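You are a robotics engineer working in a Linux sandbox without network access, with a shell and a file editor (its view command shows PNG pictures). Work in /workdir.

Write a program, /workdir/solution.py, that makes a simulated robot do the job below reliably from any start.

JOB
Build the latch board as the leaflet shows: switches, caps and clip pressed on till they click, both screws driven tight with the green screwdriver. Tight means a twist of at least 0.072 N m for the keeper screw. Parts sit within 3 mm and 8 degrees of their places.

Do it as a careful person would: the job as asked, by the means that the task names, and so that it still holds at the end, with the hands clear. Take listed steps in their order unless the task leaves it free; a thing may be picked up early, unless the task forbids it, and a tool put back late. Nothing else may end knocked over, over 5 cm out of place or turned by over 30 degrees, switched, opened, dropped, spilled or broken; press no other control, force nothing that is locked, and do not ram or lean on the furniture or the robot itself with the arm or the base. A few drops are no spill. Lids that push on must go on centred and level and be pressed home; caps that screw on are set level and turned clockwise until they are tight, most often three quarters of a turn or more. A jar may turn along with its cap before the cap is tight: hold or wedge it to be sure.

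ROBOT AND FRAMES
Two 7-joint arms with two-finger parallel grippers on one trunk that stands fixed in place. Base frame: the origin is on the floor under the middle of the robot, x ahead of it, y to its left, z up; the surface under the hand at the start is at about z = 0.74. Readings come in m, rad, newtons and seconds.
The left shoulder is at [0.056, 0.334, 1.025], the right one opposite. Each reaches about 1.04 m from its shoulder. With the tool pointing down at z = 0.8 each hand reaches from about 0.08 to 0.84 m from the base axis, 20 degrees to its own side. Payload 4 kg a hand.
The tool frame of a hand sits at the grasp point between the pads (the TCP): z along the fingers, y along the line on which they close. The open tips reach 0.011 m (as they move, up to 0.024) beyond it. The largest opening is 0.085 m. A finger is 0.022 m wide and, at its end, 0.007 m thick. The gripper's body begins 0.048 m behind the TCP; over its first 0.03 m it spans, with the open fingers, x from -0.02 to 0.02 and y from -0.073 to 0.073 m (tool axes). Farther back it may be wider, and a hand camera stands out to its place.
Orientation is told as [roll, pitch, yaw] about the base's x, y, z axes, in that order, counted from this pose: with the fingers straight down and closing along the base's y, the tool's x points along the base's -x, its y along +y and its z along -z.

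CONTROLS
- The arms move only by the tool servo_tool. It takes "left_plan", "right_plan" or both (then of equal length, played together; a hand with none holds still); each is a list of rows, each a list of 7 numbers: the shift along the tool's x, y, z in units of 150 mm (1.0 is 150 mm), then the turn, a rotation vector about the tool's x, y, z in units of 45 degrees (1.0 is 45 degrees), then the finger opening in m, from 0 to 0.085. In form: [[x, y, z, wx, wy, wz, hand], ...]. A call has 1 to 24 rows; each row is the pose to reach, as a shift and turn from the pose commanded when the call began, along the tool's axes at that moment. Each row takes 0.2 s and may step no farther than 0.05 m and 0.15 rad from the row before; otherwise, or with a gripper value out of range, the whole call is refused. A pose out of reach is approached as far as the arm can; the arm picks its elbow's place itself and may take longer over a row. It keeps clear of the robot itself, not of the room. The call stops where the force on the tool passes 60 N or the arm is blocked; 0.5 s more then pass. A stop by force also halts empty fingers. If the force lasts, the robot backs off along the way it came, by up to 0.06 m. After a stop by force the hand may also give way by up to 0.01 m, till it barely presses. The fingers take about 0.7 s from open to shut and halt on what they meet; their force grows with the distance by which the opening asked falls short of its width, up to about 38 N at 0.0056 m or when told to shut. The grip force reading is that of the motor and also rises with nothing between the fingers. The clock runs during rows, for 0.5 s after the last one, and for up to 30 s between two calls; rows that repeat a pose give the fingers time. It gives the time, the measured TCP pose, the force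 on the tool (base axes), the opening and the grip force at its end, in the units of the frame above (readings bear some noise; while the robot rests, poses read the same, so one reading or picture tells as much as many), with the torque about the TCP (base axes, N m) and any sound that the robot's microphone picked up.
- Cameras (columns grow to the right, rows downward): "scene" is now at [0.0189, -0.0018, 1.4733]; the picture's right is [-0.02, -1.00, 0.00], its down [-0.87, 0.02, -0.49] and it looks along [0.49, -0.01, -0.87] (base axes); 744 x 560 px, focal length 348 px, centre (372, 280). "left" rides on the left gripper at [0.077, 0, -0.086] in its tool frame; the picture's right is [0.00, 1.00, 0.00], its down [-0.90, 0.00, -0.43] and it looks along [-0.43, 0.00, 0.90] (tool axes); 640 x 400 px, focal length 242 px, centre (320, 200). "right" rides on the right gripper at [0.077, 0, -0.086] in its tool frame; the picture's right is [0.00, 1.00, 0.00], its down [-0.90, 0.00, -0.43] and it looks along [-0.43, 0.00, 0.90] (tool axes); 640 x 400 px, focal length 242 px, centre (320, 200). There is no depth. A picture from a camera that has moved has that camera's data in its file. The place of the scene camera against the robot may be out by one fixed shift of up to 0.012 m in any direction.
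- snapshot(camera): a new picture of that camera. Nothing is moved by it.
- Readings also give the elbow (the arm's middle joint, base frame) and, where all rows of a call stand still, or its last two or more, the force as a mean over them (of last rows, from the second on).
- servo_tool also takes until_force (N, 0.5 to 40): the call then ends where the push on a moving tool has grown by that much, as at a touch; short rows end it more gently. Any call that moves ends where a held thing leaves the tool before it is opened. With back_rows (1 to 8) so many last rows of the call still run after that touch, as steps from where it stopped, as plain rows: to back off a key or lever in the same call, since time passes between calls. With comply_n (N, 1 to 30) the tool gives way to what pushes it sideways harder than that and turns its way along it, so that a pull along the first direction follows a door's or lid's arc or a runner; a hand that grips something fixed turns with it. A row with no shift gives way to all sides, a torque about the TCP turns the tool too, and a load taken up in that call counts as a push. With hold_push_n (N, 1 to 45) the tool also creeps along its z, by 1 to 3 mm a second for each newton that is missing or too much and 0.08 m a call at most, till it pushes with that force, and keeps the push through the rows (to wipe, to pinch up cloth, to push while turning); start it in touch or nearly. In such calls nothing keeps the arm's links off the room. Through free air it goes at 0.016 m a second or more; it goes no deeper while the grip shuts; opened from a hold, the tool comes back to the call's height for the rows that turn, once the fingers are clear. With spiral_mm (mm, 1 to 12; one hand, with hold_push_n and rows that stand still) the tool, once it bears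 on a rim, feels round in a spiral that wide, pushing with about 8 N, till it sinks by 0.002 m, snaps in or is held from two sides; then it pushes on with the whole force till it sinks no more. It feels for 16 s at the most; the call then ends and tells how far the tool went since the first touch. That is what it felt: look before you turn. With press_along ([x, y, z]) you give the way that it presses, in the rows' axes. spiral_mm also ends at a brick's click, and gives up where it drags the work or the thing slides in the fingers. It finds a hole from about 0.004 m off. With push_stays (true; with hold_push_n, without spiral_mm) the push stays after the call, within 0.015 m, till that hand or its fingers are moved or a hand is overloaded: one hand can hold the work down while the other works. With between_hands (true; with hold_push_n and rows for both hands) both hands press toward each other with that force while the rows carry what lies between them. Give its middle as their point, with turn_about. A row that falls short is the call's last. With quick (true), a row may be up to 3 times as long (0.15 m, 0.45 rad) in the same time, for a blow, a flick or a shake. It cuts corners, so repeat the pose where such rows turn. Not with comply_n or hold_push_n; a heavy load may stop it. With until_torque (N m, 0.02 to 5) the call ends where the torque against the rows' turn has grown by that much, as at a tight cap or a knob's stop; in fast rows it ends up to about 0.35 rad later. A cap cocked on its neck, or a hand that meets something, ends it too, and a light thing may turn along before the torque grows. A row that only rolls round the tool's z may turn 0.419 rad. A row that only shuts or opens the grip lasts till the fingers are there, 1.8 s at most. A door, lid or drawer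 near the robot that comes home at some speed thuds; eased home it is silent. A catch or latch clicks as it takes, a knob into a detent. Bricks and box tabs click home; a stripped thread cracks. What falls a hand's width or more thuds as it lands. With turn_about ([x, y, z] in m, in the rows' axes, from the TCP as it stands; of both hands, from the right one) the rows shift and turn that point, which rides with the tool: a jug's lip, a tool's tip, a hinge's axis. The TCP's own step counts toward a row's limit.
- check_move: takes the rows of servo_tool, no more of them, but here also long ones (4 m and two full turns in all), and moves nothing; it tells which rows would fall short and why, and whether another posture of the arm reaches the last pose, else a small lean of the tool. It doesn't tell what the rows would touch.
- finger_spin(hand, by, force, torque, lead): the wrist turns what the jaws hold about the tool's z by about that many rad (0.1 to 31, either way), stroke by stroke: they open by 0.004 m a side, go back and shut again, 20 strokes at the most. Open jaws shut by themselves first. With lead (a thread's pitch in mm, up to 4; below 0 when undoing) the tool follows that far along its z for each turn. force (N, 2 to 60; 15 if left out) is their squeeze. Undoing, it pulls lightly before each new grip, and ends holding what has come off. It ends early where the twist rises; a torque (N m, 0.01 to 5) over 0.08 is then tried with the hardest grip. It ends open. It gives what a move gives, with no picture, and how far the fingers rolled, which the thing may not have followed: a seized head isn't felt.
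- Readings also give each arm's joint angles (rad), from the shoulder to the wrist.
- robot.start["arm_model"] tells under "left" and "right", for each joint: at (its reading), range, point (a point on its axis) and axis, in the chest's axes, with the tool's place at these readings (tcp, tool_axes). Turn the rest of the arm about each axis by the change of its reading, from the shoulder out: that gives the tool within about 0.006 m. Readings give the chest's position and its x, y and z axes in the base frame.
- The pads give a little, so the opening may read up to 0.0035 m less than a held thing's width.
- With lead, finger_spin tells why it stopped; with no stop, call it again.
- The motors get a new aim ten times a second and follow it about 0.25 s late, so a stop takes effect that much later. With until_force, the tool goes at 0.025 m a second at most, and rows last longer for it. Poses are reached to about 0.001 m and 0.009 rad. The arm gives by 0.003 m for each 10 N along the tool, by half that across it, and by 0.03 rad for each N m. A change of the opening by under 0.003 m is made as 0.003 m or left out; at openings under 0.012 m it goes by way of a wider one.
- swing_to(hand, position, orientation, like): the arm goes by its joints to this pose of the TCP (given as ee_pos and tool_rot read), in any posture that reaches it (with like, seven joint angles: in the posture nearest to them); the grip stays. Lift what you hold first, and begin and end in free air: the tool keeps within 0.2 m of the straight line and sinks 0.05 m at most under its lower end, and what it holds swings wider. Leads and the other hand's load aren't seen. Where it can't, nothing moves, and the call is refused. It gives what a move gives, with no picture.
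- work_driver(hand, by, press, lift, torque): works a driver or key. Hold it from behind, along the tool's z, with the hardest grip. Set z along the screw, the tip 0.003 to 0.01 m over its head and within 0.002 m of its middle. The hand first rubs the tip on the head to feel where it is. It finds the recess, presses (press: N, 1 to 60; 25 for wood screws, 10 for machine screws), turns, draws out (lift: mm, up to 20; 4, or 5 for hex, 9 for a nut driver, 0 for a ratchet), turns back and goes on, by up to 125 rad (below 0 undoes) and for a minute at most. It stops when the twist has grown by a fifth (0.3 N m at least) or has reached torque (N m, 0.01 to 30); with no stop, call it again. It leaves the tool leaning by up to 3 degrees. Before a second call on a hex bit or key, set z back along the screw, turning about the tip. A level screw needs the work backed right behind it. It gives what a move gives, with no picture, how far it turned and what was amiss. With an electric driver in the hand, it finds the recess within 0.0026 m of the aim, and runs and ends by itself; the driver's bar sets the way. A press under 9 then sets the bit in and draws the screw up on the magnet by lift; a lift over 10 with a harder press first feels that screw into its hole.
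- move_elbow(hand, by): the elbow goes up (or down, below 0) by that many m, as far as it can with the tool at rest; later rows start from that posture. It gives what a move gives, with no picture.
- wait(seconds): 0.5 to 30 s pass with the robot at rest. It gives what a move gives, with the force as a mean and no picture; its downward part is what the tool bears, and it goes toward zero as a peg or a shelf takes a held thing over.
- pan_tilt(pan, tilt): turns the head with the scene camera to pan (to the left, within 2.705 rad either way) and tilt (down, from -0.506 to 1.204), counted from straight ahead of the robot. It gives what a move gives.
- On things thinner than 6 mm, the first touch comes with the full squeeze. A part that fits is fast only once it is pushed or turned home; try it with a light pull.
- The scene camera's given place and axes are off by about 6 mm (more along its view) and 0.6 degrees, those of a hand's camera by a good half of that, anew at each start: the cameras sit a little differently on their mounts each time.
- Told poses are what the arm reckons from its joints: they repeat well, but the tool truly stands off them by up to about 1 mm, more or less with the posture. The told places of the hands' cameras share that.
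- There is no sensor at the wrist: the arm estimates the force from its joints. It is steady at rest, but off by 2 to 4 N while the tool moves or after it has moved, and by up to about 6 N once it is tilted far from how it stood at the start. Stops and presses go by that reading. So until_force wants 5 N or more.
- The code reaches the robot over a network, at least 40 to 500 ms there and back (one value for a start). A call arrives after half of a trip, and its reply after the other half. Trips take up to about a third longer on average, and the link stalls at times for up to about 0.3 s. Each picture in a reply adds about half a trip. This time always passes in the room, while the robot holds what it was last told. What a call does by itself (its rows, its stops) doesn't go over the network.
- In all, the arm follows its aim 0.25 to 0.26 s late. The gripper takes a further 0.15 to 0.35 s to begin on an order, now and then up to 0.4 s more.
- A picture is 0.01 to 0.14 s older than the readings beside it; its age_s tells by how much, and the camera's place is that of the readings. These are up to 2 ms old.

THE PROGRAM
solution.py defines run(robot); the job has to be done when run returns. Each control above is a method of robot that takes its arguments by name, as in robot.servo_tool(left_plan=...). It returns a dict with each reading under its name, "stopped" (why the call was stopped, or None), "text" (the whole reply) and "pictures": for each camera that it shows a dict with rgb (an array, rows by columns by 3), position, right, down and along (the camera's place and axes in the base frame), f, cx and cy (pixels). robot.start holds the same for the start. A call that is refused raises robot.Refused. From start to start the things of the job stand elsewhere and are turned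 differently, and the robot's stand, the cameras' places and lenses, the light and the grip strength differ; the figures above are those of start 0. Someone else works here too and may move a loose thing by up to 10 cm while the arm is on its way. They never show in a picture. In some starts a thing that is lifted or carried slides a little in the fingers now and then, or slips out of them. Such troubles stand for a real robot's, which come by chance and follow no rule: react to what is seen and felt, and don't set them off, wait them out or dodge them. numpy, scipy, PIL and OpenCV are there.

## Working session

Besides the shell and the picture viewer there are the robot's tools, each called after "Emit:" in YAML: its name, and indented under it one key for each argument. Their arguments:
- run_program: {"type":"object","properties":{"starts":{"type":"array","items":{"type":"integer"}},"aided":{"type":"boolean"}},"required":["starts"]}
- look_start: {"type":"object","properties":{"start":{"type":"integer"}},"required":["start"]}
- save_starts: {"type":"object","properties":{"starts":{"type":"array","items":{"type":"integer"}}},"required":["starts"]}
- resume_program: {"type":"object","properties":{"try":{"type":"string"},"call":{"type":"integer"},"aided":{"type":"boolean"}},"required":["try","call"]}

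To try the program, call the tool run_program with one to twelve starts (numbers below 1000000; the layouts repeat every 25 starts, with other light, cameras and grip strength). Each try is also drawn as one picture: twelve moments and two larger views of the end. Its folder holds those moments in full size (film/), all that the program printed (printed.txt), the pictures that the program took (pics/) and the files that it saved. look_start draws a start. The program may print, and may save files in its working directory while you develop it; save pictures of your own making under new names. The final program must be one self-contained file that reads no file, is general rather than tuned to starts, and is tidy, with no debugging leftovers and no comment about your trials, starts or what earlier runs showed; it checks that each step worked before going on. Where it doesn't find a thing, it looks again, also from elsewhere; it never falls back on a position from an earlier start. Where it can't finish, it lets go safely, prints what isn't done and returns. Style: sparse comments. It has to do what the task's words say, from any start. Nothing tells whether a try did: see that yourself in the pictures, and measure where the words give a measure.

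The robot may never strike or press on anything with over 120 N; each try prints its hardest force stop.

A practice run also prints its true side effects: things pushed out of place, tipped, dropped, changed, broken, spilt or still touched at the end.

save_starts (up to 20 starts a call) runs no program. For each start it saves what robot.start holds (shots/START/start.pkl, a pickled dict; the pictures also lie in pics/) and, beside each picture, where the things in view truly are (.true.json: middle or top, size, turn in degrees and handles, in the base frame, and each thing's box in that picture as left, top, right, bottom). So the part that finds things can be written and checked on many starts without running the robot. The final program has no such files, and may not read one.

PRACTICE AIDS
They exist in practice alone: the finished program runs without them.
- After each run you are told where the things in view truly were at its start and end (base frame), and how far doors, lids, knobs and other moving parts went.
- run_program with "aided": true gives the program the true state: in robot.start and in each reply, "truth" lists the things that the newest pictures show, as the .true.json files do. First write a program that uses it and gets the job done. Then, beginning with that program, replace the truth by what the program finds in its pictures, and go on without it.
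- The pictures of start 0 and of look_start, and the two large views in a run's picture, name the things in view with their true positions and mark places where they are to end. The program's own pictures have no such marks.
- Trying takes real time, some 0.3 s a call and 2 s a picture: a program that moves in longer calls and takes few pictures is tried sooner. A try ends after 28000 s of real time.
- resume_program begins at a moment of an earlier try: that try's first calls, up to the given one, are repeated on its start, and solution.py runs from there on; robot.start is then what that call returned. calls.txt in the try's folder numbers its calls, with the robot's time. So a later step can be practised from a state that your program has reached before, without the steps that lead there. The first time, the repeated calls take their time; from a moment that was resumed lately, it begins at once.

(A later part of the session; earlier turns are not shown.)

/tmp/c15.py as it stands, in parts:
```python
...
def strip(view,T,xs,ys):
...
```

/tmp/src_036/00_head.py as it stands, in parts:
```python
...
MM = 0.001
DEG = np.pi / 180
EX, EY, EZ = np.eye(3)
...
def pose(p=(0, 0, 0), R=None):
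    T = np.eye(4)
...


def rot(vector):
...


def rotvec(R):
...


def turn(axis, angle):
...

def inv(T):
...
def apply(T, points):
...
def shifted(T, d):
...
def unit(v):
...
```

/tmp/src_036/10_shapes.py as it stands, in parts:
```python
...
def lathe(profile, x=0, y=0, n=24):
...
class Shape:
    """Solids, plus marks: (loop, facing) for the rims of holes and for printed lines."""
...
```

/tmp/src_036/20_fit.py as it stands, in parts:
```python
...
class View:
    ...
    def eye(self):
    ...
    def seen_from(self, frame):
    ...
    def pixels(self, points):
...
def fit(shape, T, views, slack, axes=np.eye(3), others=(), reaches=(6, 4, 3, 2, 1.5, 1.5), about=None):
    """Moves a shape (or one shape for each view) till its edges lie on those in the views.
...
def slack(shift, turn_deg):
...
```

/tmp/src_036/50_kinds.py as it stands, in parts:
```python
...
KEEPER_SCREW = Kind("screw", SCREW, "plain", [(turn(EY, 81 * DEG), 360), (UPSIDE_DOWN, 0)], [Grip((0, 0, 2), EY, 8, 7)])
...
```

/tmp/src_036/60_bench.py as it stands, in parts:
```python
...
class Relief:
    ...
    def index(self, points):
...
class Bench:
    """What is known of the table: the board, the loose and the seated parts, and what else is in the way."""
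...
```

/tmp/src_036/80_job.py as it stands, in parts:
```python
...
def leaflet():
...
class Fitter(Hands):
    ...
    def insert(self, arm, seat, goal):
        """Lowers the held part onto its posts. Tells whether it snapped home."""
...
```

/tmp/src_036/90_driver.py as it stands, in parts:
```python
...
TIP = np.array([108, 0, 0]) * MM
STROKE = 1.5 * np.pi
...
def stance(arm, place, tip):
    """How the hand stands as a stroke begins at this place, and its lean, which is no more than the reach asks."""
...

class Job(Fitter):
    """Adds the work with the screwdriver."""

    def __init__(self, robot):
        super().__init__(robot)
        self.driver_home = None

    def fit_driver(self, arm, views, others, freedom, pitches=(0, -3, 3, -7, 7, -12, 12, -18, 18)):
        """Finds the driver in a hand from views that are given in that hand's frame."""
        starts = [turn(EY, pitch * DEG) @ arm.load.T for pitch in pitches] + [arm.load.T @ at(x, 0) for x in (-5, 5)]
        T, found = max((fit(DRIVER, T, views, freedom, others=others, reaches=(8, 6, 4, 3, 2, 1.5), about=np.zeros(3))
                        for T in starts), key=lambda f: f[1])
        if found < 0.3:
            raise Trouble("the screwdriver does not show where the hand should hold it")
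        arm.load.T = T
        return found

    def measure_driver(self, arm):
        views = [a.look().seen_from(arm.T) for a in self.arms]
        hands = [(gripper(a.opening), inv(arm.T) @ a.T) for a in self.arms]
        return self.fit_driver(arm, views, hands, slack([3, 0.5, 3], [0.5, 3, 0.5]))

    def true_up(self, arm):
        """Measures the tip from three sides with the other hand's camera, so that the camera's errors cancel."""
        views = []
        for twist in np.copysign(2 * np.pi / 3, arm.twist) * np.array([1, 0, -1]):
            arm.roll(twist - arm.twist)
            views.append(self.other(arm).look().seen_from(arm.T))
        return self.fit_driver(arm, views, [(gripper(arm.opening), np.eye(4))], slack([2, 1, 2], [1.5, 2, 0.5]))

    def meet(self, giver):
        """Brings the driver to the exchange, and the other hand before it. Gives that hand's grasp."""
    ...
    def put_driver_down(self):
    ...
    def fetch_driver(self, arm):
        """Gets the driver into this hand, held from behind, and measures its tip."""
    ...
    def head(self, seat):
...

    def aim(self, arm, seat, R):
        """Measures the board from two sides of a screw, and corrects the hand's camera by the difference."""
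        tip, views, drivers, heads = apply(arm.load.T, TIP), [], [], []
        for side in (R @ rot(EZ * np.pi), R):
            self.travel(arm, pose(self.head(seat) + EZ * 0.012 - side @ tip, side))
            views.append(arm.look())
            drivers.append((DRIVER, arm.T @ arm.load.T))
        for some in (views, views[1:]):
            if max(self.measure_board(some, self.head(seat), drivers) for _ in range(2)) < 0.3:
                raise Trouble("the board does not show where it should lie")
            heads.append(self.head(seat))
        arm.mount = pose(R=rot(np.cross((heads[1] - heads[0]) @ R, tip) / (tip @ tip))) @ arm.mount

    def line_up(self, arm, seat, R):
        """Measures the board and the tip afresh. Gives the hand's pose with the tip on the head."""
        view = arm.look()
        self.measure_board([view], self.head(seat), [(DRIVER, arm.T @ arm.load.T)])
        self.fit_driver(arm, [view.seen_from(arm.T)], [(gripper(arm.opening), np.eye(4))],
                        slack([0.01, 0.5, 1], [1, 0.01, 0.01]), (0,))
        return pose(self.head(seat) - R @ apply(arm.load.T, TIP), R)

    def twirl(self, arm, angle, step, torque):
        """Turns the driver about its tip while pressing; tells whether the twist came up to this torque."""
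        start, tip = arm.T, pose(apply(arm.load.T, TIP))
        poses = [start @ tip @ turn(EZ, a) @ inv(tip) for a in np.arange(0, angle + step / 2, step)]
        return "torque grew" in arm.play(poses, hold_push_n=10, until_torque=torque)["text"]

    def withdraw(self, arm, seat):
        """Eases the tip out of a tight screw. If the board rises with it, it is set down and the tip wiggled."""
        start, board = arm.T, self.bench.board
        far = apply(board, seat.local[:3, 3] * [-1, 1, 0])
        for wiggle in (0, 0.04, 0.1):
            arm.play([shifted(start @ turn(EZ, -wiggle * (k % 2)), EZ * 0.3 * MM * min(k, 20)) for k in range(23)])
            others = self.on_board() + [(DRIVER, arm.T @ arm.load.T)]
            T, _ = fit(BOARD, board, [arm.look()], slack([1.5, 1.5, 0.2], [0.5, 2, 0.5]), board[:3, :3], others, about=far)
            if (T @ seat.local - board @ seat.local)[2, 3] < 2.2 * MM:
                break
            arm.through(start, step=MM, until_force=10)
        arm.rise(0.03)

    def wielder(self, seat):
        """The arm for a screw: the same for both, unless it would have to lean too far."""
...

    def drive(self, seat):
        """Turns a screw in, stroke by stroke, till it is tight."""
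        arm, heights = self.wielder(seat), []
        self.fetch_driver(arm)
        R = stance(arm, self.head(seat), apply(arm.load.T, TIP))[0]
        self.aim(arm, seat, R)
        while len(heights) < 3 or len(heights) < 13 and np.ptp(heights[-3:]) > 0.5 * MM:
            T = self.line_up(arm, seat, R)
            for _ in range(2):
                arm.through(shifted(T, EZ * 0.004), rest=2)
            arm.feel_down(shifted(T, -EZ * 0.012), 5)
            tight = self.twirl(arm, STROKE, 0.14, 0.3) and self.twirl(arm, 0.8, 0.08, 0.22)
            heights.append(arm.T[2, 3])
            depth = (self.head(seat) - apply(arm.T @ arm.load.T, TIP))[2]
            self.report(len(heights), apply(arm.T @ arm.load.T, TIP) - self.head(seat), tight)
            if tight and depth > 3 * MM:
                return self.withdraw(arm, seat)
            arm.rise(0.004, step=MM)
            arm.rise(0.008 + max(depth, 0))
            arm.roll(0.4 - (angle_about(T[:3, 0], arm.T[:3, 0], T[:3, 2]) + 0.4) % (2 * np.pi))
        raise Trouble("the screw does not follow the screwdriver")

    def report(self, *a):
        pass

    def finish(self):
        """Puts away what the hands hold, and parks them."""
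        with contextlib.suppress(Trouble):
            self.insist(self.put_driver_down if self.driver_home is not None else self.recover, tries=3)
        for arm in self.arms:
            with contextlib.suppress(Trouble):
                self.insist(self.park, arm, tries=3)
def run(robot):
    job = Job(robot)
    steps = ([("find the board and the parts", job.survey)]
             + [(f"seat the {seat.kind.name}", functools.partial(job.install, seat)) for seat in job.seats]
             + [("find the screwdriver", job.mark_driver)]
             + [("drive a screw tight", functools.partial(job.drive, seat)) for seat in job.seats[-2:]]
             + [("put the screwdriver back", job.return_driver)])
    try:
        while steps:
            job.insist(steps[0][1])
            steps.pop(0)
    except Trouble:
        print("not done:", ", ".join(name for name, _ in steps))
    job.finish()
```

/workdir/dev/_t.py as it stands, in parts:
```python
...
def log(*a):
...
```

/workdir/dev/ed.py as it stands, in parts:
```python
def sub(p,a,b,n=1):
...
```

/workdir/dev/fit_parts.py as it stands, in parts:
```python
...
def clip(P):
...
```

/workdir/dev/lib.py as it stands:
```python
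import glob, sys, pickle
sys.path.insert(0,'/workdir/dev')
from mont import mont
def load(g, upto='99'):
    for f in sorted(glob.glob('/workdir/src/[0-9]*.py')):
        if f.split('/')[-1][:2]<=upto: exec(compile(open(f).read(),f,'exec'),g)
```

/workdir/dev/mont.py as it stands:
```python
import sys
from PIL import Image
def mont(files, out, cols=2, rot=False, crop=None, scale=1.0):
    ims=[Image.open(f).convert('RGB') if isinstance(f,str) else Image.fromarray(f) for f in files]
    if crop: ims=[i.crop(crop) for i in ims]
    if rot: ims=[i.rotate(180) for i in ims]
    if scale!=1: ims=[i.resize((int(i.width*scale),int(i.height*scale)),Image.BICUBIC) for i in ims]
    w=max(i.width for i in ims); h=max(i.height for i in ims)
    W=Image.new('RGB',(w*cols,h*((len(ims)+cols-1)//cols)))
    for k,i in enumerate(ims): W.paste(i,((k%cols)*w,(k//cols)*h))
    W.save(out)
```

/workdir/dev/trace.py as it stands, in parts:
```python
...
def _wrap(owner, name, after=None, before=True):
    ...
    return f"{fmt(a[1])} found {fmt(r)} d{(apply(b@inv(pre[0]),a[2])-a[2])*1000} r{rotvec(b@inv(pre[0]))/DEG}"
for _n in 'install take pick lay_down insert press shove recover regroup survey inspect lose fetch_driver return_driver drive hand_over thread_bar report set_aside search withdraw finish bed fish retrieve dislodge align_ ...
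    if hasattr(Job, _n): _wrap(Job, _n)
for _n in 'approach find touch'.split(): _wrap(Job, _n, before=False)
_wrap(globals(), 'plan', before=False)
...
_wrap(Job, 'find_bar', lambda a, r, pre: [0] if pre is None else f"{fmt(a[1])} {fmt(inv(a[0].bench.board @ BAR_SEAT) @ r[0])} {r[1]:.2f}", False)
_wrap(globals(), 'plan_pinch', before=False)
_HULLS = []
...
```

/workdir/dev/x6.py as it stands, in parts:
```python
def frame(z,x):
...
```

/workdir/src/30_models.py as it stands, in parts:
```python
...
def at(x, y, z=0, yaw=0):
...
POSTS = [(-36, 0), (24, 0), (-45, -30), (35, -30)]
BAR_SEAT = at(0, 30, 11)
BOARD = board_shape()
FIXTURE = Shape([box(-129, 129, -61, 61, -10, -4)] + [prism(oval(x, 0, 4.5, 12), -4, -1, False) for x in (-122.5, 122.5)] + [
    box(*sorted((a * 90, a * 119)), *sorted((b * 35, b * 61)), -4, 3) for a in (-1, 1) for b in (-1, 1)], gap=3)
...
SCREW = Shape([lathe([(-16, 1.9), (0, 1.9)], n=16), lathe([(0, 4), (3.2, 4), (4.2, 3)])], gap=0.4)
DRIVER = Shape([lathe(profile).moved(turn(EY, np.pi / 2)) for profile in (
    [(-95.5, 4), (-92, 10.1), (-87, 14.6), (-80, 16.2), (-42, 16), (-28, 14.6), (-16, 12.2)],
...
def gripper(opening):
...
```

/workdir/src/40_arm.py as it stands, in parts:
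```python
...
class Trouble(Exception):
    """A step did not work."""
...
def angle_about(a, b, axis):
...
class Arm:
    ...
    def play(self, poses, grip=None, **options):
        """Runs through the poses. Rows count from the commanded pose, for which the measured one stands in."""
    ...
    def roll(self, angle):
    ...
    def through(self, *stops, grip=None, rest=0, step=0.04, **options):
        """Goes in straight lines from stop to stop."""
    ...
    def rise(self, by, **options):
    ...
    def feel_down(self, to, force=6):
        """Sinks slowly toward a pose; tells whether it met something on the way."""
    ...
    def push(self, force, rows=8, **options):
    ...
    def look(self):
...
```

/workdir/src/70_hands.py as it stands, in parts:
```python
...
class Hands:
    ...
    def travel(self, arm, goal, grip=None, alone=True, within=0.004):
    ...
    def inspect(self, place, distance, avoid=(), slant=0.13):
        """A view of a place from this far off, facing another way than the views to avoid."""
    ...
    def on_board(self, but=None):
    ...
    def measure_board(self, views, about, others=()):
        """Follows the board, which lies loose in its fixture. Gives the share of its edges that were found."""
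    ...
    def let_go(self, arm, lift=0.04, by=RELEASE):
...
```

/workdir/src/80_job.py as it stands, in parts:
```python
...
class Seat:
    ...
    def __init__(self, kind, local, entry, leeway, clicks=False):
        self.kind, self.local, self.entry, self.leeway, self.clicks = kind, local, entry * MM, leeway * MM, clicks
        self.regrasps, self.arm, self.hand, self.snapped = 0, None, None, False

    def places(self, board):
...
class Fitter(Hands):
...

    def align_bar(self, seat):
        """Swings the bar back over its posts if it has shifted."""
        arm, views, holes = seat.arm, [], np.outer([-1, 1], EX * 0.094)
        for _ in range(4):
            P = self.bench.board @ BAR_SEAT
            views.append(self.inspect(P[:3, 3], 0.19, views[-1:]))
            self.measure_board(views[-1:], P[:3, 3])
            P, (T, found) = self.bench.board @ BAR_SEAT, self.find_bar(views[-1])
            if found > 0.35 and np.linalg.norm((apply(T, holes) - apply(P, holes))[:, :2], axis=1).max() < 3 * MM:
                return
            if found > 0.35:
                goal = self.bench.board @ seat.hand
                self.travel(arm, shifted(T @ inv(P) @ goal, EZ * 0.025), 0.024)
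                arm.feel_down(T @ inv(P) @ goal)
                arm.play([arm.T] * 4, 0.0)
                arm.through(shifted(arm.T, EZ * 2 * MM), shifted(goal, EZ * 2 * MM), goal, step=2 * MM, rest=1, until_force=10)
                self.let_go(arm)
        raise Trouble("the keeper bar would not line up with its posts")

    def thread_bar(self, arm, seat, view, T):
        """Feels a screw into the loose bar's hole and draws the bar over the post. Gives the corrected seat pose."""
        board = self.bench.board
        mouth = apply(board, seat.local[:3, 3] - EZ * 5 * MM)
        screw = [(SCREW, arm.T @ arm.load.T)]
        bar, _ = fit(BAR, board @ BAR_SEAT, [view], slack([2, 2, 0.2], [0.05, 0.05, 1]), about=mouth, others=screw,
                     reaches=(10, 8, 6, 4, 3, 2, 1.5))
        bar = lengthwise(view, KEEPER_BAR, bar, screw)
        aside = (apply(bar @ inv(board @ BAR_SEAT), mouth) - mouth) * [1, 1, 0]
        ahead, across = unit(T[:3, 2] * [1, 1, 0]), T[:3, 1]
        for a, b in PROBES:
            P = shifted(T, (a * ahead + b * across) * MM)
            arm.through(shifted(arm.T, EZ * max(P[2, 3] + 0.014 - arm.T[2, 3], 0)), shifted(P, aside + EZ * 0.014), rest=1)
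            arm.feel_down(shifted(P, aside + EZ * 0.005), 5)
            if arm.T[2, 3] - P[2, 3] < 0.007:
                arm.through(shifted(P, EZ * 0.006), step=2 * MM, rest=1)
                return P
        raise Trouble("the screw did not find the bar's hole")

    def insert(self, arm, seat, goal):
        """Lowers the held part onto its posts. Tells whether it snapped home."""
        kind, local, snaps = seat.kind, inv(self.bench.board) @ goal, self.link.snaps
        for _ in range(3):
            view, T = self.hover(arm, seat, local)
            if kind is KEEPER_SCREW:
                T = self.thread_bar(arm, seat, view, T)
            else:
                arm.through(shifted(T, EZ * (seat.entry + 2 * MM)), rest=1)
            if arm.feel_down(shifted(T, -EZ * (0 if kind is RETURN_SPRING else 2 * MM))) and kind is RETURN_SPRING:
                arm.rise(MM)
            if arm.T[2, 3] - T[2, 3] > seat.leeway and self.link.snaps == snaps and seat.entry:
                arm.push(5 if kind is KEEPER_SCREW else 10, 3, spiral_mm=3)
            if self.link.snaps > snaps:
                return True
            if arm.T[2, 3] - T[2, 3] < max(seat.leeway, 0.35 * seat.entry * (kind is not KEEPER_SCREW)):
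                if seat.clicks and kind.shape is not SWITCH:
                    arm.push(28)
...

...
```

```bash
cd /workdir; cat dev/ed.py; python - <<'E'
import sys; sys.path.insert(0,'dev')
from ed import sub
sub('M','''DRIVER = Shape([lathe(profile)''','''HEAD = Shape(SCREW.solids[1:], gap=0.4)
DRIVER = Shape([lathe(profile)''')
sub('D','''class Job(Fitter):
    """Adds the work with the screwdriver."""

    def __init__(self, robot):
        super().__init__(robot)
        self.driver_home = None
''','''def strip(view, T, along, across):
    """The colours on a grid (mm) along the driver's axis and across it, and the direction across."""
    side = unit(np.cross(T[:3, 0], view.eye - T[:3, 3]))
    uv = view.pixels(apply(T, np.outer(along, EX) * MM)[:, None] + np.outer(across, side) * MM).astype(np.float32)
    return cv2.remap(view.rgb, uv[..., 0], uv[..., 1], cv2.INTER_LINEAR), side


def centre_bit(views, T):
    """Corrects the driver's pose in the hand by where its black bit shows from three sides."""
    across, rows, offsets, lengths = np.arange(-10, 10.1, 0.25), [], [], []
    for view in views:
        colours, side = strip(view, T, np.arange(97, 120, 0.25), across)
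        grey = colours.mean(2)
        behind, black = np.percentile(grey, [50, 2])
        if black > 0.6 * behind:
            return T
        dark = np.clip(2 * (behind - grey) / (behind - black) - 0.5, 0, 1)
        rows.append([*side[:2], 1])
        offsets.append(dark.sum(0) @ across / dark.sum() * MM)
        lengths.append((dark.sum() / 16 / 5.6 - 8.8) * MM)
    tip, aside = apply(T, TIP), np.linalg.solve(rows, offsets) * [1, 1, 0]
    return shifted(pose(R=rot(np.cross(tip, aside) / (tip @ tip))) @ T, T[:3, 0] * np.mean(lengths))


def shaft_score(view, T):
    """How well a pose suits the shiny shaft, which looks alike all along and unlike what lies beside it."""
    across, score = np.arange(-6, 6.1, 0.25), 0
    logs = np.log(strip(view, T, np.arange(100, 48, -2), across)[0] + 8)
    s = cv2.GaussianBlur(np.dstack([logs.mean(2) / 2, logs[..., ::2] - logs[..., 1:2]]), (0, 0), 0.1, sigmaY=0.75)
    change = np.sqrt(np.mean(np.sum((s[2:] - s[:-2]) ** 2, 2), 0)) + 1e-6
    for out in (across - 2.9, -across - 2.9):
        step = np.linalg.norm(s[:, np.abs(out - 0.55) < 0.55].mean(1) - s[:, np.abs(out + 0.55) < 0.55].mean(1), axis=1)
        score += np.log(change[np.abs(out - 0.8) < 0.8].mean() / change[np.abs(out + 0.8) < 0.8].mean())
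        score += 3 * np.mean(step / (step + 0.08))
    return score


def head_lean(views, P):
    """How far the head of a screw that has not caught in its thread stands aside from this pose."""
    steps = sorted(itertools.product(np.arange(-4.5, 5, 1.5), repeat=2), key=np.linalg.norm)[:37]
    fits = [fit(HEAD, P @ at(*step), views, slack([1, 1, 0.3], 0.01), reaches=(2, 1.5, 1.5)) for step in steps]
    T, found = max(fits, key=lambda f: f[1])
    return (T - P)[:3, 3] * [1, 1, 0] * (found > fits[0][1] + 0.14)


class Job(Fitter):
    """Adds the work with the screwdriver."""

    def __init__(self, robot):
        super().__init__(robot)
        self.driver_home = None
''')
sub('D','''    def fit_driver(self, arm, views, others, freedom, pitches=(0, -3, 3, -7, 7, -12, 12, -18, 18)):
        """Finds the driver in a hand from views that are given in that hand's frame."""
        starts = [turn(EY, pitch * DEG) @ arm.load.T for pitch in pitches] + [arm.load.T @ at(x, 0) for x in (-5, 5)]
''','''    def fit_driver(self, arm, views, others, freedom):
        """Finds the driver in a hand from views that are given in that hand's frame."""
        starts = [turn(EY, pitch * DEG) @ arm.load.T for pitch in (0, -3, 3, -7, 7, -12, 12, -18, 18)]
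        starts += [arm.load.T @ at(x, 0) for x in (-5, 5)]
''')
sub('D','''        arm.load.T = T
        return found
''','''        arm.load.T = T
''')
sub('D','''        return self.fit_driver(arm, views, hands, slack''','''        self.fit_driver(arm, views, hands, slack''')
sub('D','''        return self.fit_driver(arm, views, [(gripper(arm.opening), np.eye(4))], slack([2, 1, 2], [1.5, 2, 0.5]))
''','''        self.fit_driver(arm, views, [(gripper(arm.opening), np.eye(4))], slack([2, 1, 2], [1.5, 2, 0.5]))
        arm.load.T = centre_bit(views, centre_bit(views, arm.load.T))
''')
s=open('src/90_driver.py').read()
a=s.index('    def aim(self'); b=s.index('    def withdraw(self')
s=s[:a]+'''    def aim(self, arm, seat, R):
        """Measures the board from two sides of a screw, and corrects the hand's camera by the difference. Gives the views."""
        tip, views, tools, heads = apply(arm.load.T, TIP), [], [], []
        for side in (R @ rot(EZ * np.pi), R):
            self.travel(arm, pose(self.head(seat) + EZ * 0.012 - side @ tip, side))
            views.append(arm.look())
            tools.append(arm.T)
        drivers = [(DRIVER, T @ arm.load.T) for T in tools]
        if self.riding(views, drivers) is not None:
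            self.put_driver_down()
            self.settle_board()
            raise Trouble("the board had ridden up on its fixture")
        for some in (views, views[1:]):
            if max(self.measure_board(some, self.head(seat), drivers) for _ in range(2)) < 0.3:
                raise Trouble("the board does not show where it should lie")
            heads.append(self.head(seat))
        arm.mount = pose(R=rot(np.cross((heads[1] - heads[0]) @ R, tip) / (tip @ tip))) @ arm.mount
        for view, T in zip(views, tools):
            view.T = T @ arm.mount
        self.measure_board(views, self.head(seat), drivers)
        return views

    def line_up(self, arm, seat, R):
        """Measures the board and the shaft afresh. Gives the hand's pose with the tip on the head."""
        view = arm.look()
        self.measure_board([view], self.head(seat), [(DRIVER, arm.T @ arm.load.T)])
        poses = [turn(EX, a * DEG) @ arm.load.T for a in np.arange(-2.4, 2.41, 0.06)]
        arm.load.T = max(poses, key=functools.partial(shaft_score, view.seen_from(arm.T)))
        return pose(self.head(seat) - R @ apply(arm.load.T, TIP), R)

    def sunk(self, arm, seat):
        """How far the tip stands below where the head began. If it has gone past the head, it is taken out."""
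        tip = apply(arm.T @ arm.load.T, TIP) - self.head(seat)
        if -tip[2] > seat.sunk + 3 * MM:
            seat.sunk += MM
            arm.through(shifted(arm.T, unit(tip * [1, 1, 0]) * 3 * MM + EZ * 3 * MM), step=MM, until_force=10)
            arm.through(arm.T @ pose([0, 0, tip[2] - 0.01]), step=3 * MM)
            raise Trouble("the screwdriver slid off the screw")
        return -tip[2]

    def twirl(self, arm, angle, step, torque, drag=0 * EZ):
        """Turns the driver about its tip while pressing; tells whether the twist came up to this torque."""
        start, tip = arm.T, pose(apply(arm.load.T, TIP))
        poses = [shifted(start @ tip @ turn(EZ, a) @ inv(tip), drag * np.clip(a - 1, 0, 1))
                 for a in np.arange(0, angle + step / 2, step)]
        return "torque grew" in arm.play(poses, hold_push_n=10, until_torque=torque)["text"]

'''+s[b:]
a=s.index('    def drive(self'); b=s.index('    def report(self')
s=s[:a]+'''    def drive(self, seat):
        """Turns a screw in, stroke by stroke, till it stalls three times running."""
        arm, heights, stalled = self.wielder(seat), [], False
        self.fetch_driver(arm)
        R = stance(arm, self.head(seat), apply(arm.load.T, TIP))[0]
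        views = self.aim(arm, seat, R)
        lean = head_lean(views, self.bench.board @ seat.local)
        while len(heights) < 4 or min(heights[-3:]) < min(heights[:-3]) - 0.3 * MM:
            T = shifted(self.line_up(arm, seat, R), lean)
            for _ in range(2):
                arm.through(shifted(T, EZ * 0.004), rest=2)
            arm.feel_down(shifted(T, -EZ * (seat.sunk + 4 * MM)), 5)
            self.sunk(arm, seat)
            stopped = self.twirl(arm, STROKE, 0.14, 0.3, -lean)
            tight = stopped and all(self.twirl(arm, 0.8, 0.08, 0.22) for _ in range(2))
            depth, lean = self.sunk(arm, seat), 0 * lean
            seat.sunk = max(seat.sunk, depth)
            heights.append(arm.T[2, 3])
            self.report(len(heights), apply(arm.T @ arm.load.T, TIP) - self.head(seat), tight)
            if stopped:
                self.withdraw(arm, seat)
            else:
                arm.rise(0.004, step=MM)
            arm.rise(T[2, 3] + 0.012 - arm.T[2, 3])
            if tight and (depth > 4.5 * MM or stalled):
                return arm.rise(0.02)
            stalled = tight
            arm.roll(0.4 - (angle_about(T[:3, 0], arm.T[:3, 0], T[:3, 2]) + 0.4) % (2 * np.pi))
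        raise Trouble("the screw does not follow the screwdriver")

'''+s[b:]
s=s.replace('''            arm.through(start, step=MM, until_force=10)
        arm.rise(0.03)
''','''            arm.through(start, step=MM, until_force=10)
''')
s=s.replace('''             + [("put the screwdriver back", job.return_driver)])''','''             + [("put the screwdriver back", job.return_driver), ("see that the board lies flat", job.settle_board)])''')
open('src/90_driver.py','w').write(s)
sub('J','''        self.regrasps, self.arm, self.hand, self.snapped = 0, None, None, False
''','''        self.regrasps, self.arm, self.hand, self.snapped, self.sunk = 0, None, None, False, 4 * MM
''')
sub('J','''            if found > 0.35:
                goal = self.bench.board @ seat.hand
                self.travel(arm, shifted(T @ inv(P) @ goal, EZ * 0.025), 0.024)
                arm.feel_down(T @ inv(P) @ goal)
                arm.play([arm.T] * 4, 0.0)
                arm.through(shifted(arm.T, EZ * 2 * MM), shifted(goal, EZ * 2 * MM), goal, step=2 * MM, rest=1, until_force=10)
                self.let_go(arm)
        raise Trouble("the keeper bar would not line up with its posts")
''','''            if found > 0.35:
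                self.drag_bar(seat.arm, T @ inv(BAR_SEAT) @ seat.hand, self.bench.board @ seat.hand)
                self.let_go(seat.arm)
        raise Trouble("the keeper bar would not line up with its posts")

    def riding(self, views, others=()):
        """The board's pose if it lies tilted on the rim of its fixture, else None."""
        board, others = self.bench.board, list(others) + self.on_board()
        T, found = max((fit(BOARD, board @ at(*step), views, slack(2, [2, 1, 1]), board[:3, :3], others, (8, 6, 4, 3, 2, 1.5))
                        for step in ((0, 0, 0), (4, 0, 2), (-4, 0, 2), (0, 4, 2), (0, -4, 2))), key=lambda f: f[1])
        return T if found > 0.35 and np.abs(T[2, :2]) @ [0.208, 0.096] > 3.5 * MM else None

    def settle_board(self):
        """Draws the board back into its fixture, by the bar, if it has ridden up."""
        seat, middle = self.seats[-3], self.bench.fixture[:3, 3]
        for _ in range(5):
            views = [self.inspect(middle, 0.2)]
            views.append(self.inspect(middle, 0.2, views))
            T = self.riding(views)
            if T is None:
                return self.measure_board(views, middle)
            self.bench.board = fit(FIXTURE, self.bench.fixture, views, slack([2, 2, 0.1], [0.01, 0.01, 0.5]),
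                                   others=[(BOARD, T)])[0] @ BED
            self.drag_bar(seat.arm, T @ seat.hand, self.bench.board @ seat.hand)
            if (seat.arm.T - self.bench.board @ seat.hand)[2, 3] > 1.5 * MM:
                seat.arm.push(8, 3, spiral_mm=3)
            self.let_go(seat.arm)
        raise Trouble("the board would not go back into its fixture")
''')
sub('J','''    def align_bar(self, seat):
        """Swings the bar back over its posts if it has shifted."""
        arm, views, holes = seat.arm, [], np.outer([-1, 1], EX * 0.094)
''','''    def drag_bar(self, arm, start, goal):
        """Pinches the bar with the hand at one pose, and draws it to another."""
        self.travel(arm, shifted(start, EZ * 0.025), 0.024)
        arm.feel_down(start)
        arm.play([arm.T] * 4, 0.0)
        up = shifted(arm.T, EZ * 2 * MM)
        arm.through(up, shifted(goal, EZ * (up - goal)[2, 3]), goal, step=2 * MM, rest=1, until_force=10)

    def align_bar(self, seat):
        """Swings the bar back over its posts if it has shifted."""
        views, holes = [], np.outer([-1, 1], EX * 0.094)
''')
sub('M','''BAR_SEAT = at(0, 30, 11)
''','''BAR_SEAT, BED = at(0, 30, 11), at(0, -1.4)
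''')
sub('J','''            if arm.T[2, 3] - T[2, 3] > seat.leeway and self.link.snaps == snaps and seat.entry:
                arm.push(5 if kind is KEEPER_SCREW else 10, 3, spiral_mm=3)
''','''            if kind is KEEPER_SCREW or arm.T[2, 3] - T[2, 3] > seat.leeway and self.link.snaps == snaps and seat.entry:
                arm.push(5 if kind is KEEPER_SCREW else 10, 3, spiral_mm=3)
''')
E
grep -n "pitches" src/*.py
```

```text
def sub(p,a,b,n=1):
    p={'A':'40_arm','H':'70_hands','J':'80_job','D':'90_driver','S':'55_seeing','B':'60_bench','P':'65_plan','K':'50_kinds','M':'30_models','F':'20_fit'}.get(p,p)
    p=p if '/' in p else f'/workdir/src/{p}.py'
    s=open(p).read(); assert s.count(a)>=1,(p,a); open(p,'w').write(s.replace(a,b) if n==0 else s.replace(a,b,n))
```

```bash
cd /workdir; export OMP_NUM_THREADS=1; cat > /tmp/h6.py <<'E'
import sys,time; sys.path.insert(0,'dev')
from lib import *; load(globals())
from vw import *
np.set_printoptions(precision=1,suppress=True,linewidth=200)
D=[v for v in pickle.load(open('/tmp/drv.pkl','rb')) if v['k']==1]
j=Job.__new__(Job); j.bench=Bench(); j.bench.seated=[(s.kind.shape,s.local) for s in leaflet()]
import types
home={}
for v in D:
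    B=j.bench.board=v['board']; B0=home.setdefault(v['run'],B)
    ws=[view(globals(),a,False) for a in v['aim']]; drivers=[(DRIVER,a['T']@a['load'][1]) for a in v['aim']]
    t=time.time(); others=drivers+j.on_board()
    T,found=max((fit(BOARD,B@at(*step),ws,slack(2,[2,1,1]),B[:3,:3],others,(8,6,4,3,2,1.5)) for step in ((0,0,0),(4,0,2),(-4,0,2),(0,4,2),(0,-4,2))),key=lambda f:f[1]); t=time.time()-t
    Fx,ff=fit(FIXTURE,B0,ws,slack([2,2,0.1],[0.01,0.01,0.5]),others=[(BOARD,T)]); L=inv(Fx)@T
    w=view(globals(),v,False).seen_from(v['T']); t2=time.time()
    best=max([turn(EX,a*DEG)@v['load'][1] for a in np.arange(-2.4,2.41,0.06)],key=functools.partial(shaft_score,w)); t2=time.time()-t2
    print(v['run'],v['n'],f"{found:.2f} tilt {np.abs(T[2,:2])@[208,96]:.1f} t{t:.1f} fix {ff:.2f}",L[:3,3]*1000,f"{rotvec(L)[2]/DEG:.2f}  y {apply(best,TIP)[1]*1000:.1f} t{t2:.2f}")
E
python /tmp/h6.py
```

```text
028_start7 85 0.51 tilt 1.6 t1.0 fix 0.37 [ 0.7 -1.9 -0.2] -0.26  y 2.0 t0.02
028_start7 187 0.51 tilt 2.1 t0.8 fix 0.36 [-0.7 -2.2 -1. ] -0.12  y -0.4 t0.02
029_start50 425 0.62 tilt 0.7 t1.0 fix 0.41 [-0.1 -2.4  0. ] 0.04  y 1.5 t0.02
029_start50 529 0.58 tilt 1.9 t0.8 fix 0.39 [-0.6 -1.6 -0.1] -0.19  y 1.2 t0.02
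029_start52 398 0.57 tilt 1.1 t1.0 fix 0.39 [ 0.7 -2.1 -0.2] 0.02  y 4.1 t0.02
029_start52 502 0.53 tilt 3.5 t0.8 fix 0.36 [-0.1 -1.3  0.1] -0.37  y 0.8 t0.02
029_start53 505 0.70 tilt 2.8 t1.0 fix 0.47 [-0.1 -2.1 -0.1] 0.08  y 1.2 t0.02
029_start53 556 0.67 tilt 4.6 t1.0 fix 0.51 [-0.1 -1.3  0.1] 0.00  y 0.2 t0.02
029_start53 696 0.67 tilt 4.8 t1.0 fix 0.47 [-0.8 -1.6  0.9] -0.42  y 0.9 t0.02
029_start55 415 0.68 tilt 0.4 t1.0 fix 0.48 [-0.  -2.6 -0.3] 0.13  y 0.2 t0.02
029_start55 517 0.66 tilt 2.0 t0.9 fix 0.47 [-0.8 -1.3  0.1] -0.36  y -0.1 t0.02
029_start56 364 0.63 tilt 0.9 t1.1 fix 0.44 [-0.9 -1.7  0.3] -0.15  y 0.1 t0.02
029_start56 470 0.61 tilt 3.2 t1.1 fix 0.41 [-0.5 -1.3 -0.4] -0.23  y 0.4 t0.02
029_start58 372 0.51 tilt 0.7 t1.1 fix 0.35 [ 1.  -1.8 -0.3] 0.12  y -3.9 t0.02
029_start58 479 0.53 tilt 2.1 t1.1 fix 0.43 [-0.6 -1.3 -0.8] 0.19  y -1.3 t0.03
029_start60 467 0.58 tilt 4.8 t1.2 fix 0.50 [-0.5 -1.9  1.2] 0.09  y 0.4 t0.02
029_start60 569 0.53 tilt 10.3 t1.1 fix 0.44 [-0.7 -1.2  1.3] -0.17  y 1.0 t0.02
034_start50 410 0.60 tilt 2.8 t1.0 fix 0.42 [ 0.4 -1.8 -0.2] -0.07  y 1.2 t0.02
034_start50 461 0.59 tilt 3.2 t1.0 fix 0.41 [-0.  -2.  -0.3] 0.34  y 0.7 t0.02
034_start50 538 0.60 tilt 3.2 t0.8 fix 0.40 [ 0.1 -2.5 -0.2] -0.03  y 0.9 t0.02
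034_start53 452 0.70 tilt 2.3 t1.0 fix 0.50 [ 0.6 -1.7  0.4] -0.18  y 2.5 t0.02
034_start53 586 0.65 tilt 4.6 t0.8 fix 0.42 [-1.4 -1.9 -0.2] -0.08  y 1.1 t0.02
034_start59 396 0.63 tilt 1.2 t1.1 fix 0.49 [-0.1 -1.9  0.1] 0.02  y -1.1 t0.02
034_start59 493 0.65 tilt 1.4 t1.0 fix 0.44 [-1.1 -1.7  0.2] -0.08  y -0.1 t0.02
034_start60 480 0.69 tilt 2.9 t1.1 fix 0.51 [-0.7 -1.5  0.8] 0.16  y 0.2 t0.02
034_start60 591 0.66 tilt 3.6 t1.1 fix 0.42 [-1.  -1.4  2.3] -0.20  y 0.1 t0.02
034_start61 404 0.70 tilt 1.0 t1.1 fix 0.46 [ 0.2 -2.2 -0.4] -0.23  y -0.6 t0.02
034_start61 510 0.68 tilt 1.3 t1.1 fix 0.48 [-0.8 -1.6 -0. ] -0.02  y -0.0 t0.02
036_start13 850 0.60 tilt 2.0 t1.1 fix 0.38 [-0.1 -1.3 -0.7] -0.37  y 2.2 t0.02
036_start13 984 0.56 tilt 1.8 t1.1 fix 0.43 [-0.7 -2.5 -1.6] -0.21  y 0.1 t0.02
036_start14 412 0.56 tilt 1.1 t1.1 fix 0.40 [ 0.1 -1.7 -0.3] 0.10  y 2.3 t0.02
036_start14 520 0.55 tilt 2.5 t1.1 fix 0.42 [-0.7 -1.4  0.4] -0.24  y 1.3 t0.02
036_start15 369 0.67 tilt 1.0 t1.1 fix 0.48 [ 0.4 -1.1 -0.4] 0.16  y -1.0 t0.02
036_start15 504 0.63 tilt 6.0 t1.1 fix 0.44 [-0.6  7.5  3.7] 5.22  y -0.7 t0.02
036_start15 557 0.64 tilt 6.4 t1.1 fix 0.48 [-3.1  5.7  3.1] 3.21  y -0.3 t0.02
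036_start16 360 0.64 tilt 2.0 t1.1 fix 0.47 [-0.  -0.8  0.2] -0.03  y -2.9 t0.02
036_start16 476 0.60 tilt 3.2 t1.1 fix 0.41 [-0.7 -1.1 -1.4] -0.25  y -0.2 t0.02
036_start17 431 0.55 tilt 4.6 t1.0 fix 0.43 [ 1.  -1.4 -0.8] 0.03  y 0.2 t0.02
036_start17 533 0.46 tilt 4.8 t0.8 fix 0.37 [-0.3 -2.6  0.4] 0.22  y 0.3 t0.02
```

```bash
cd /workdir; export OMP_NUM_THREADS=1; cat > /tmp/h6.py <<'E'
import sys,time; sys.path.insert(0,'dev')
from lib import *; load(globals())
from vw import *
np.set_printoptions(precision=1,suppress=True,linewidth=200)
D=[v for v in pickle.load(open('/tmp/drv.pkl','rb')) if v['k']==1]
j=Job.__new__(Job); j.bench=Bench(); j.bench.seated=[(s.kind.shape,s.local) for s in leaflet()]
for v in D:
    B=j.bench.board=v['board']
    ws=[view(globals(),a,False) for a in v['aim']]; drivers=[(DRIVER,a['T']@a['load'][1]) for a in v['aim']]
    others=drivers+j.on_board(); r=[]
    for w in ws:
        T,found=max((fit(BOARD,B@at(*step),[w],slack(2,[2,1,1]),B[:3,:3],others,(8,6,4,3,2,1.5)) for step in ((0,0,0),(4,0,2),(-4,0,2),(0,4,2),(0,-4,2))),key=lambda f:f[1])
        r.append(np.r_[T[2,:2]*[208,96],found*10,(T[2,3]-0.75)*1000])
    print(v['run'],v['n'],*r,f"{np.abs(np.mean(r,0)[:2]).sum():.1f}")
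E
python /tmp/h6.py
```

```text
028_start7 85 [-1.  -0.7  5.1  0. ] [-0.5 -0.1  5.5  1.5] 1.1
028_start7 187 [-0.5 -1.   5.5  1.8] [-0.  -0.6  5.2 -0.3] 1.1
029_start50 425 [-0.6 -0.2  6.1  0.5] [ 0.4 -0.2  6.4  0.5] 0.3
029_start50 529 [ 0.1 -0.1  5.8  2.2] [-1.   0.4  6.1  0.2] 0.6
029_start52 398 [-0.4 -0.3  5.8  0. ] [ 1.9 -0.5  5.9 -1. ] 1.1
029_start52 502 [ 1.2 -0.7  5.3  0.8] [ 1.  -2.2  5.6 -1.8] 2.6
029_start53 505 [-0.9 -0.5  7.3  0.3] [0.9 0.1 7.3 0.6] 0.2
029_start53 556 [ 0.  -0.8  7.1  0.5] [-0.7 -0.1  7.1  0.1] 0.8
029_start53 696 [-1.5 -0.6  7.   0.1] [ 1.  -0.   7.3  0.7] 0.6
029_start55 415 [-0.7 -0.1  6.7 -0. ] [ 0.5 -0.2  7.  -0.3] 0.2
029_start55 517 [-1.1  0.9  6.3  0.5] [-0.6  0.6  7.  -0.1] 1.6
029_start56 364 [-0.4 -0.3  6.2  0.3] [-0.5 -0.3  6.4 -0.2] 0.8
029_start56 470 [ 0.9 14.6  5.9 -0.4] [-1.7 -0.3  6.4 -0.6] 7.5
029_start58 372 [-2.7 -1.3  5.   1.5] [ 0.  -0.4  5.9  0.6] 2.2
029_start58 479 [-0.8  0.6  5.4 -0.2] [ 0.3 -0.2  5.5 -0. ] 0.4
029_start60 467 [ 0.1 -0.2  5.3 -1.2] [-1.  -0.3  7.2 -1.1] 0.7
029_start60 569 [-5.4 -0.2  5.2  1.7] [-7.1 -0.2  6.9  1. ] 6.5
034_start50 410 [-1.1 -0.6  6.3  0.3] [ 0.3 -0.2  6.3  0.6] 0.8
034_start50 461 [ 0.  -0.2  5.9  0.9] [0.  0.8 6.4 0.3] 0.3
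034_start50 538 [0.4 0.8 6.  2.4] [-0.7  0.7  6.4  0.1] 0.9
034_start53 452 [-1.3 -0.1  7.2  0.4] [0.6 0.3 7.1 0.2] 0.4
034_start53 586 [-0.4  0.6  6.5  1.7] [-2.3  1.2  7.5  1. ] 2.3
034_start59 396 [-2.7 -1.6  6.   1.4] [ 0.1 -0.3  6.7 -0.5] 2.3
034_start59 493 [ 2.3 -0.4  6.5  1.2] [-1.2 -0.4  6.8 -0.5] 0.9
034_start60 480 [-0.6 -1.2  6.7 -0.9] [-1.1 -0.3  7.1 -1.2] 1.6
034_start60 591 [ 1.7 -1.4  6.7  0.6] [-2.5  0.   7.2 -1.6] 1.1
034_start61 404 [-0.6 -0.3  6.7  0. ] [ 0.3 -0.5  7.3 -0.6] 0.6
034_start61 510 [ 1.4 -0.6  6.7  0.7] [-1.2 -0.4  7.  -1. ] 0.6
036_start13 850 [-1.2  0.6  6.3  2. ] [0.  0.1 6.5 1.6] 0.9
036_start13 984 [-1.8  4.4  5.4 -0.2] [-1.6 -0.   6.2 -0. ] 3.8
036_start14 412 [-1.1 -1.1  5.7  1.6] [-0.5 -0.   6.2  0.4] 1.4
036_start14 520 [-0.6  2.2  5.9 -0.2] [ 0.8 -0.4  5.8  0.7] 1.0
036_start15 369 [-0.7 -0.6  6.5  0.8] [ 0.4 -0.3  7.   0.5] 0.6
036_start15 504 [-1.   4.7  5.8  4.1] [1.5 5.2 7.  3.1] 5.2
036_start15 557 [-1.2  4.   6.   3.4] [1.1 5.7 6.9 4. ] 4.9
036_start16 360 [-0.1 -0.6  6.1  0.4] [ 0.1 -0.1  6.8  0.1] 0.3
036_start16 476 [-1.6  1.5  5.8 -0.8] [-0.9 -0.   6.7 -0.5] 2.0
036_start17 431 [-0.1 -2.8  5.5 -0.3] [-0.1 -0.5  5.5  0.1] 1.8
036_start17 533 [-0.1 -0.9  6.   0.9] [ 0.8 -1.4  4.6 -1.2] 1.4
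```

```bash
cd /workdir; python - <<'E'
import sys; sys.path.insert(0,'dev')
from ed import sub
sub('M','at(0, -1.4)','at(0, -1.9)')
s=open('src/80_job.py').read()
a=s.index('    def riding(self'); b=s.index('    def settle_board(self')
s=s[:a]+'''    def riding(self, views, others=()):
        """The board's pose if each view shows it tilted on the rim of its fixture, else None."""
        board, others, fits = self.bench.board, list(others) + self.on_board(), []
        for view in views:
            starts = [board @ at(*step) for step in ((0, 0, 0), (4, 0, 2), (-4, 0, 2), (0, 4, 2), (0, -4, 2))]
            fits.append(max((fit(BOARD, T, [view], slack(2, [2, 1, 1]), board[:3, :3], others, (8, 6, 4, 3, 2, 1.5))
                             for T in starts), key=lambda f: f[1]))
        tilted = all(np.abs(T[2, :2]) @ np.ptp(BOARD.corners, axis=0)[:2] > 3.3 * MM for T, _ in fits)
        T, found = max(fits, key=lambda f: f[1])
        return T if tilted and found > 0.35 else None

'''+s[b:]
open('src/80_job.py','w').write(s)
t=open('dev/trace.py').read()
t=t.replace("align_bar seize'","align_bar seize settle_board drag_bar'").replace("for _n in 'approach find touch'.split()","for _n in 'approach find touch riding sunk'.split()")
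t=t.replace("_wrap(globals(), 'plan_pinch', before=False)","_wrap(globals(), 'plan_pinch', before=False); _wrap(globals(), 'head_lean', before=False)\n_wrap(globals(), 'centre_bit', lambda a, r, pre: [0] if pre is None else f'{apply(a[1],TIP)*1000} -> {apply(r,TIP)*1000}', False)")
open('dev/trace.py','w').write(t)
E
cat dev/r3.py | head -40; ls dev; cat dev/drv.sh; sed -n 315,325p runs/036_start15/calls.txt | cut -c1-150
```

```text
_hover = Fitter.hover
def _dropping_hover(self, arm, seat, local):
    if not hasattr(seat, 'dropped'):
        seat.dropped = True
        p = apply(self.bench.board, np.array([_RNG.uniform(-125, 125), _RNG.uniform(-65, 55), 0]) * MM)
        if seat.kind.radius > 0.05: p = apply(self.bench.board, np.array([_RNG.uniform(-60, 60), _RNG.uniform(-75, 25), 0]) * MM)
        for yaw in (_RNG.uniform(-50, 50), 0):
            P = self.bench.board @ local
            T = pose(np.r_[p[:2], 0.795 + 0.012 * (seat.kind is KEEPER_SCREW)], rot(EZ * yaw * DEG) @ P[:3, :3]) @ inv(arm.load.T)
            if arm.strain(T) < 0.95: break
        if arm.strain(T) < 0.95:
            self.travel(arm, T)
            load, arm.load = arm.load, None
            arm.set_grip(arm.opening + 0.008); arm.play([arm.T] * 3); arm.look()
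            n = _NAMES.get(load.kind.name, load.kind.name); q = apply(arm.T @ load.T, load.kind.middle)
            log('DROPPED', load.kind.name, apply(inv(self.bench.board), q) * 1000, [(apply(inv(self.bench.board), t['centre']) * 1000, t.get('tilt')) for t in self.link.readings['truth'] if n in t['name'] and 'centre' in t and dist(t['centre'], q) < 0.15])
            raise Dropped(load.kind, q)
    return _hover(self, arm, seat, local)
Fitter.hover = _dropping_hover
def _run(robot):
    global _RNG
    _RNG = np.random.default_rng(int(abs(robot.start['left_ee_pos'][0]) * 1e5) + 1)
    job = Job(robot); job.survey()
    for seat in job.seats:
        try: job.insist(job.install, seat, tries=6)
        except Trouble:
            log('GAVE UP', seat.kind.name); print('gave up', seat.kind.name)
            if seat.kind in (CAM_LEVER, LATCH_SLIDE, KEEPER_BAR): break
    job.finish()
_t.py
base0.py
build.py
capv.py
dimfit.py
drv.sh
e1.py
e2.py
e3.py
ed.py
fake.py
fin.py
fit_all.py
fit_board.py
fit_driver.py
fit_fing.py
fit_parts.py
fk.py
he.py
hl.py
lib.py
mont.py
r1.py
r2.py
r3.py
r4.py
rectparts.py
s1.py
scr.py
showlog.py
slides.py
sv.py
t_see.py
top.py
trace.py
vw.py
x0.py
x1.py
x10.py
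x2.py
x3.py
x4.py
x5.py
x6.py
x7.py
x8.py
x9.py
y1.py
y2.py
f=$(ls -d runs/$1*|head -1)/log.txt; n=$(grep -n " drive " $f | head -1 | cut -d: -f1)
tail -n +$n $f | awk '/ report /{gsub(/\[ */,"[");s=$0; sub(/.*report +/,"",s); gsub(/ False/,"",s); printf "%s; ", s; p=1; next} /!!/{if(d!=$1){if(p)print ""; p=0; print; d=$1}; next} /measure_driver|true_up| drive |hand_over|withdraw|regroup|return_driver|lay_down| pick /{if(p)print ""; p=0; print}' | sed 's/  */ /g' | head -${2:-40} | cut -c1-${3:-330}
315 551.3 s servo_tool
316 552.9 s servo_tool
317 554.5 s servo_tool
318 555.5 s servo_tool
319 555.5 s snapshot
320 560.0 s servo_tool
321 560.0 s snapshot
322 567.6 s servo_tool
323 568.8 s servo_tool
324 568.9 s snapshot
325 571.4 s servo_tool
```

```bash
cd /workdir; cat dev/r1.py; echo ----; cat dev/r2.py; echo ----; cat dev/r4.py; cat dev/build.py; grep -E "insert  . <keeper bar|= insert|install  <keeper bar" -A0 runs/036_start15/log.txt | tail -8; grep -E "install  <keeper bar" -A16 runs/036_start15/log.txt | cut -c1-170
```

```text
def _resumed(robot, xy, count=99):
    job, seats = Job(robot), leaflet()
    for arm in job.arms: arm.rise(0.03)
    job.bench.seated = [(s.kind.shape, s.local) for s in seats[:count]]
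    def find_board(views, bulky):
        b = job.bench; b.fixture = b.board = at(*xy, 750, -90); job.measure_board(views, b.board[:3, 3])
    job.bench.find_board = find_board
    job.survey()
    return job, seats
----
def _run(robot):
    job, seats = _resumed(robot, (694, 19.5))
    job.insist(job.mark_driver)
    for s in seats[-2:]: job.insist(job.drive, s)
    job.insist(job.return_driver)
    job.finish()
----


def _drop(job, arm):
    kind = arm.load.kind
    p = apply(job.bench.board, np.array([_RNG.uniform(-125, 125), _RNG.uniform(-110, 45), 0]) * MM)
    if kind.radius > 0.05: p = apply(job.bench.board, np.array([_RNG.uniform(-60, 60), _RNG.uniform(-75, 25), 0]) * MM)
    P = _SEAT.places(job.bench.board)
    best = None
    for Q in P:
        for yaw in (_RNG.uniform(-50, 50), 0):
            T = pose(np.r_[p[:2], 0.795 + 0.012 * (kind is KEEPER_SCREW)], rot(EZ * yaw * DEG) @ Q[:3, :3]) @ inv(arm.load.T)
            if best is None or arm.strain(T) < arm.strain(best) - 0.3: best = T
    if arm.strain(best) < 0.95: job.travel(arm, best)
    load, arm.load = arm.load, None
    arm.set_grip(arm.opening + 0.008); arm.play([arm.T] * 3); arm.look()
    n = _NAMES.get(load.kind.name, load.kind.name); q = apply(arm.T @ load.T, load.kind.middle)
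    log('DROPPED', load.kind.name, apply(inv(job.bench.board), q) * 1000, [(t['name'], apply(inv(job.bench.board), t['centre']) * 1000, t.get('tilt')) for t in job.link.readings['truth'] if n in t['name'] and 'centre' in t and dist(t['centre'], q) < 0.15])
    raise Dropped(load.kind, q)
_find = Hands.find
def _find_last(self, kind, near):
    parts = _find(self, kind, near)
    return sorted(parts, key=lambda p: -self.bench.loose.index(p))[:1] if kind in self.tumbled else parts
Job.find = _find_last
_wrap(Job, 'find', before=False)
def _run(robot):
    global _RNG, _SEAT
    _RNG = np.random.default_rng(int(abs(robot.start['left_ee_pos'][0]) * 1e5) + 1)
    job = Job(robot); job.survey()
    for k, n in ((6, 5), (10, 2), (11, 2), (13, 2), (3, 2)):
        _SEAT = seat = job.seats[k]; left = [n]
        def step():
            tr = job.take(seat.kind, seat.places(job.bench.board)); tr.arm.look()
            if left[0]:
                left[0] -= 1; _drop(job, tr.arm)
            job.set_aside(tr.arm)
        try: job.insist(step, tries=n + 6)
        except Trouble:
            log('GAVE UP', seat.kind.name); print('gave up', seat.kind.name)
    job.finish()
import glob, sys
files=sorted(glob.glob('/workdir/src/[0-9]*.py'))
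args=sys.argv[1:]
if args and args[0].isdigit():
    files=[f for f in files if f.split('/')[-1][:2]<=args[0]]; args=args[1:]
open('/workdir/solution.py','w').write(''.join(open(f).read() for f in files+['/workdir/dev/'+a for a in args]))
import py_compile; py_compile.compile('/workdir/solution.py',cfile='/tmp/x.pyc',doraise=True)
--
 274    482   insert  R <keeper bar 0,30> [673.6 -78.8 761.9][  0.2   0.  -90. ]
--
 278    487   = insert False
--
 296    518   = insert False
--
 316    553   = insert False
 268    472  install  <keeper bar 0,30>
 268    472   take  keeper bar ..
 268    472    = find (<keeper bar r0 [ 774.6 -156.1] yaw-105 s0.99>)
 268    472    = plan <T R w12/24 lean20 roll0 st0.3 ->-1 g[-0.   0.  25.1]>
 270    476    = approach <keeper bar r0 [ 773.6 -156.2] yaw-105 s1.01>
 270    476    pick  <keeper bar r0 [ 773.6 -156.2] yaw-105 s1.01> <T R w12/24 lean20 roll0 st0.2 ->-1 g[-0.   0.  25.1]>
 272    480     . r 5 {'until_force': 6} [ 771.3 -165.2  767.1] F [-1.   0.6  2.9] Mz0.11 w24.9 stopped in row 5 (right hand): FORCE
 274    482   = take <T R w12/24 lean20 roll0 st0.2 ->-1 g[-0.   0.  25.1]>
 274    482   insert  R <keeper bar 0,30> [673.6 -78.8 761.9][  0.2   0.  -90. ]
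 276    484    = measure_hold pic276 ok True d[ 0.8 -0.  -0.3] r[0.  0.3 0. ]
 276    484    = measure_board (pic276) found 0.768 d[-0.  -0.1 -0.2] r[-0.  -0.  -0.1]
 278    487    . r 3 {'until_force': 6} [674.2 -88.1 788.8] F [0.6 0.5 3. ] Mz0.09 w12.3 
 278    487   = insert False
 281    489    = measure_board (pic281) found 0.724 d[-0.7  0.2  0.3] r[0.  0.  0.1]
 281    489    = find_bar pic281 [-0.2  0.5  0.9][-0.1  0.2 -0.1] 0.87
 281    489   = verify pic281 [0.5 0.2 0.9] r[ 0.2  0.1 -0.1]
 281    489  install  <screw -94,30>
```

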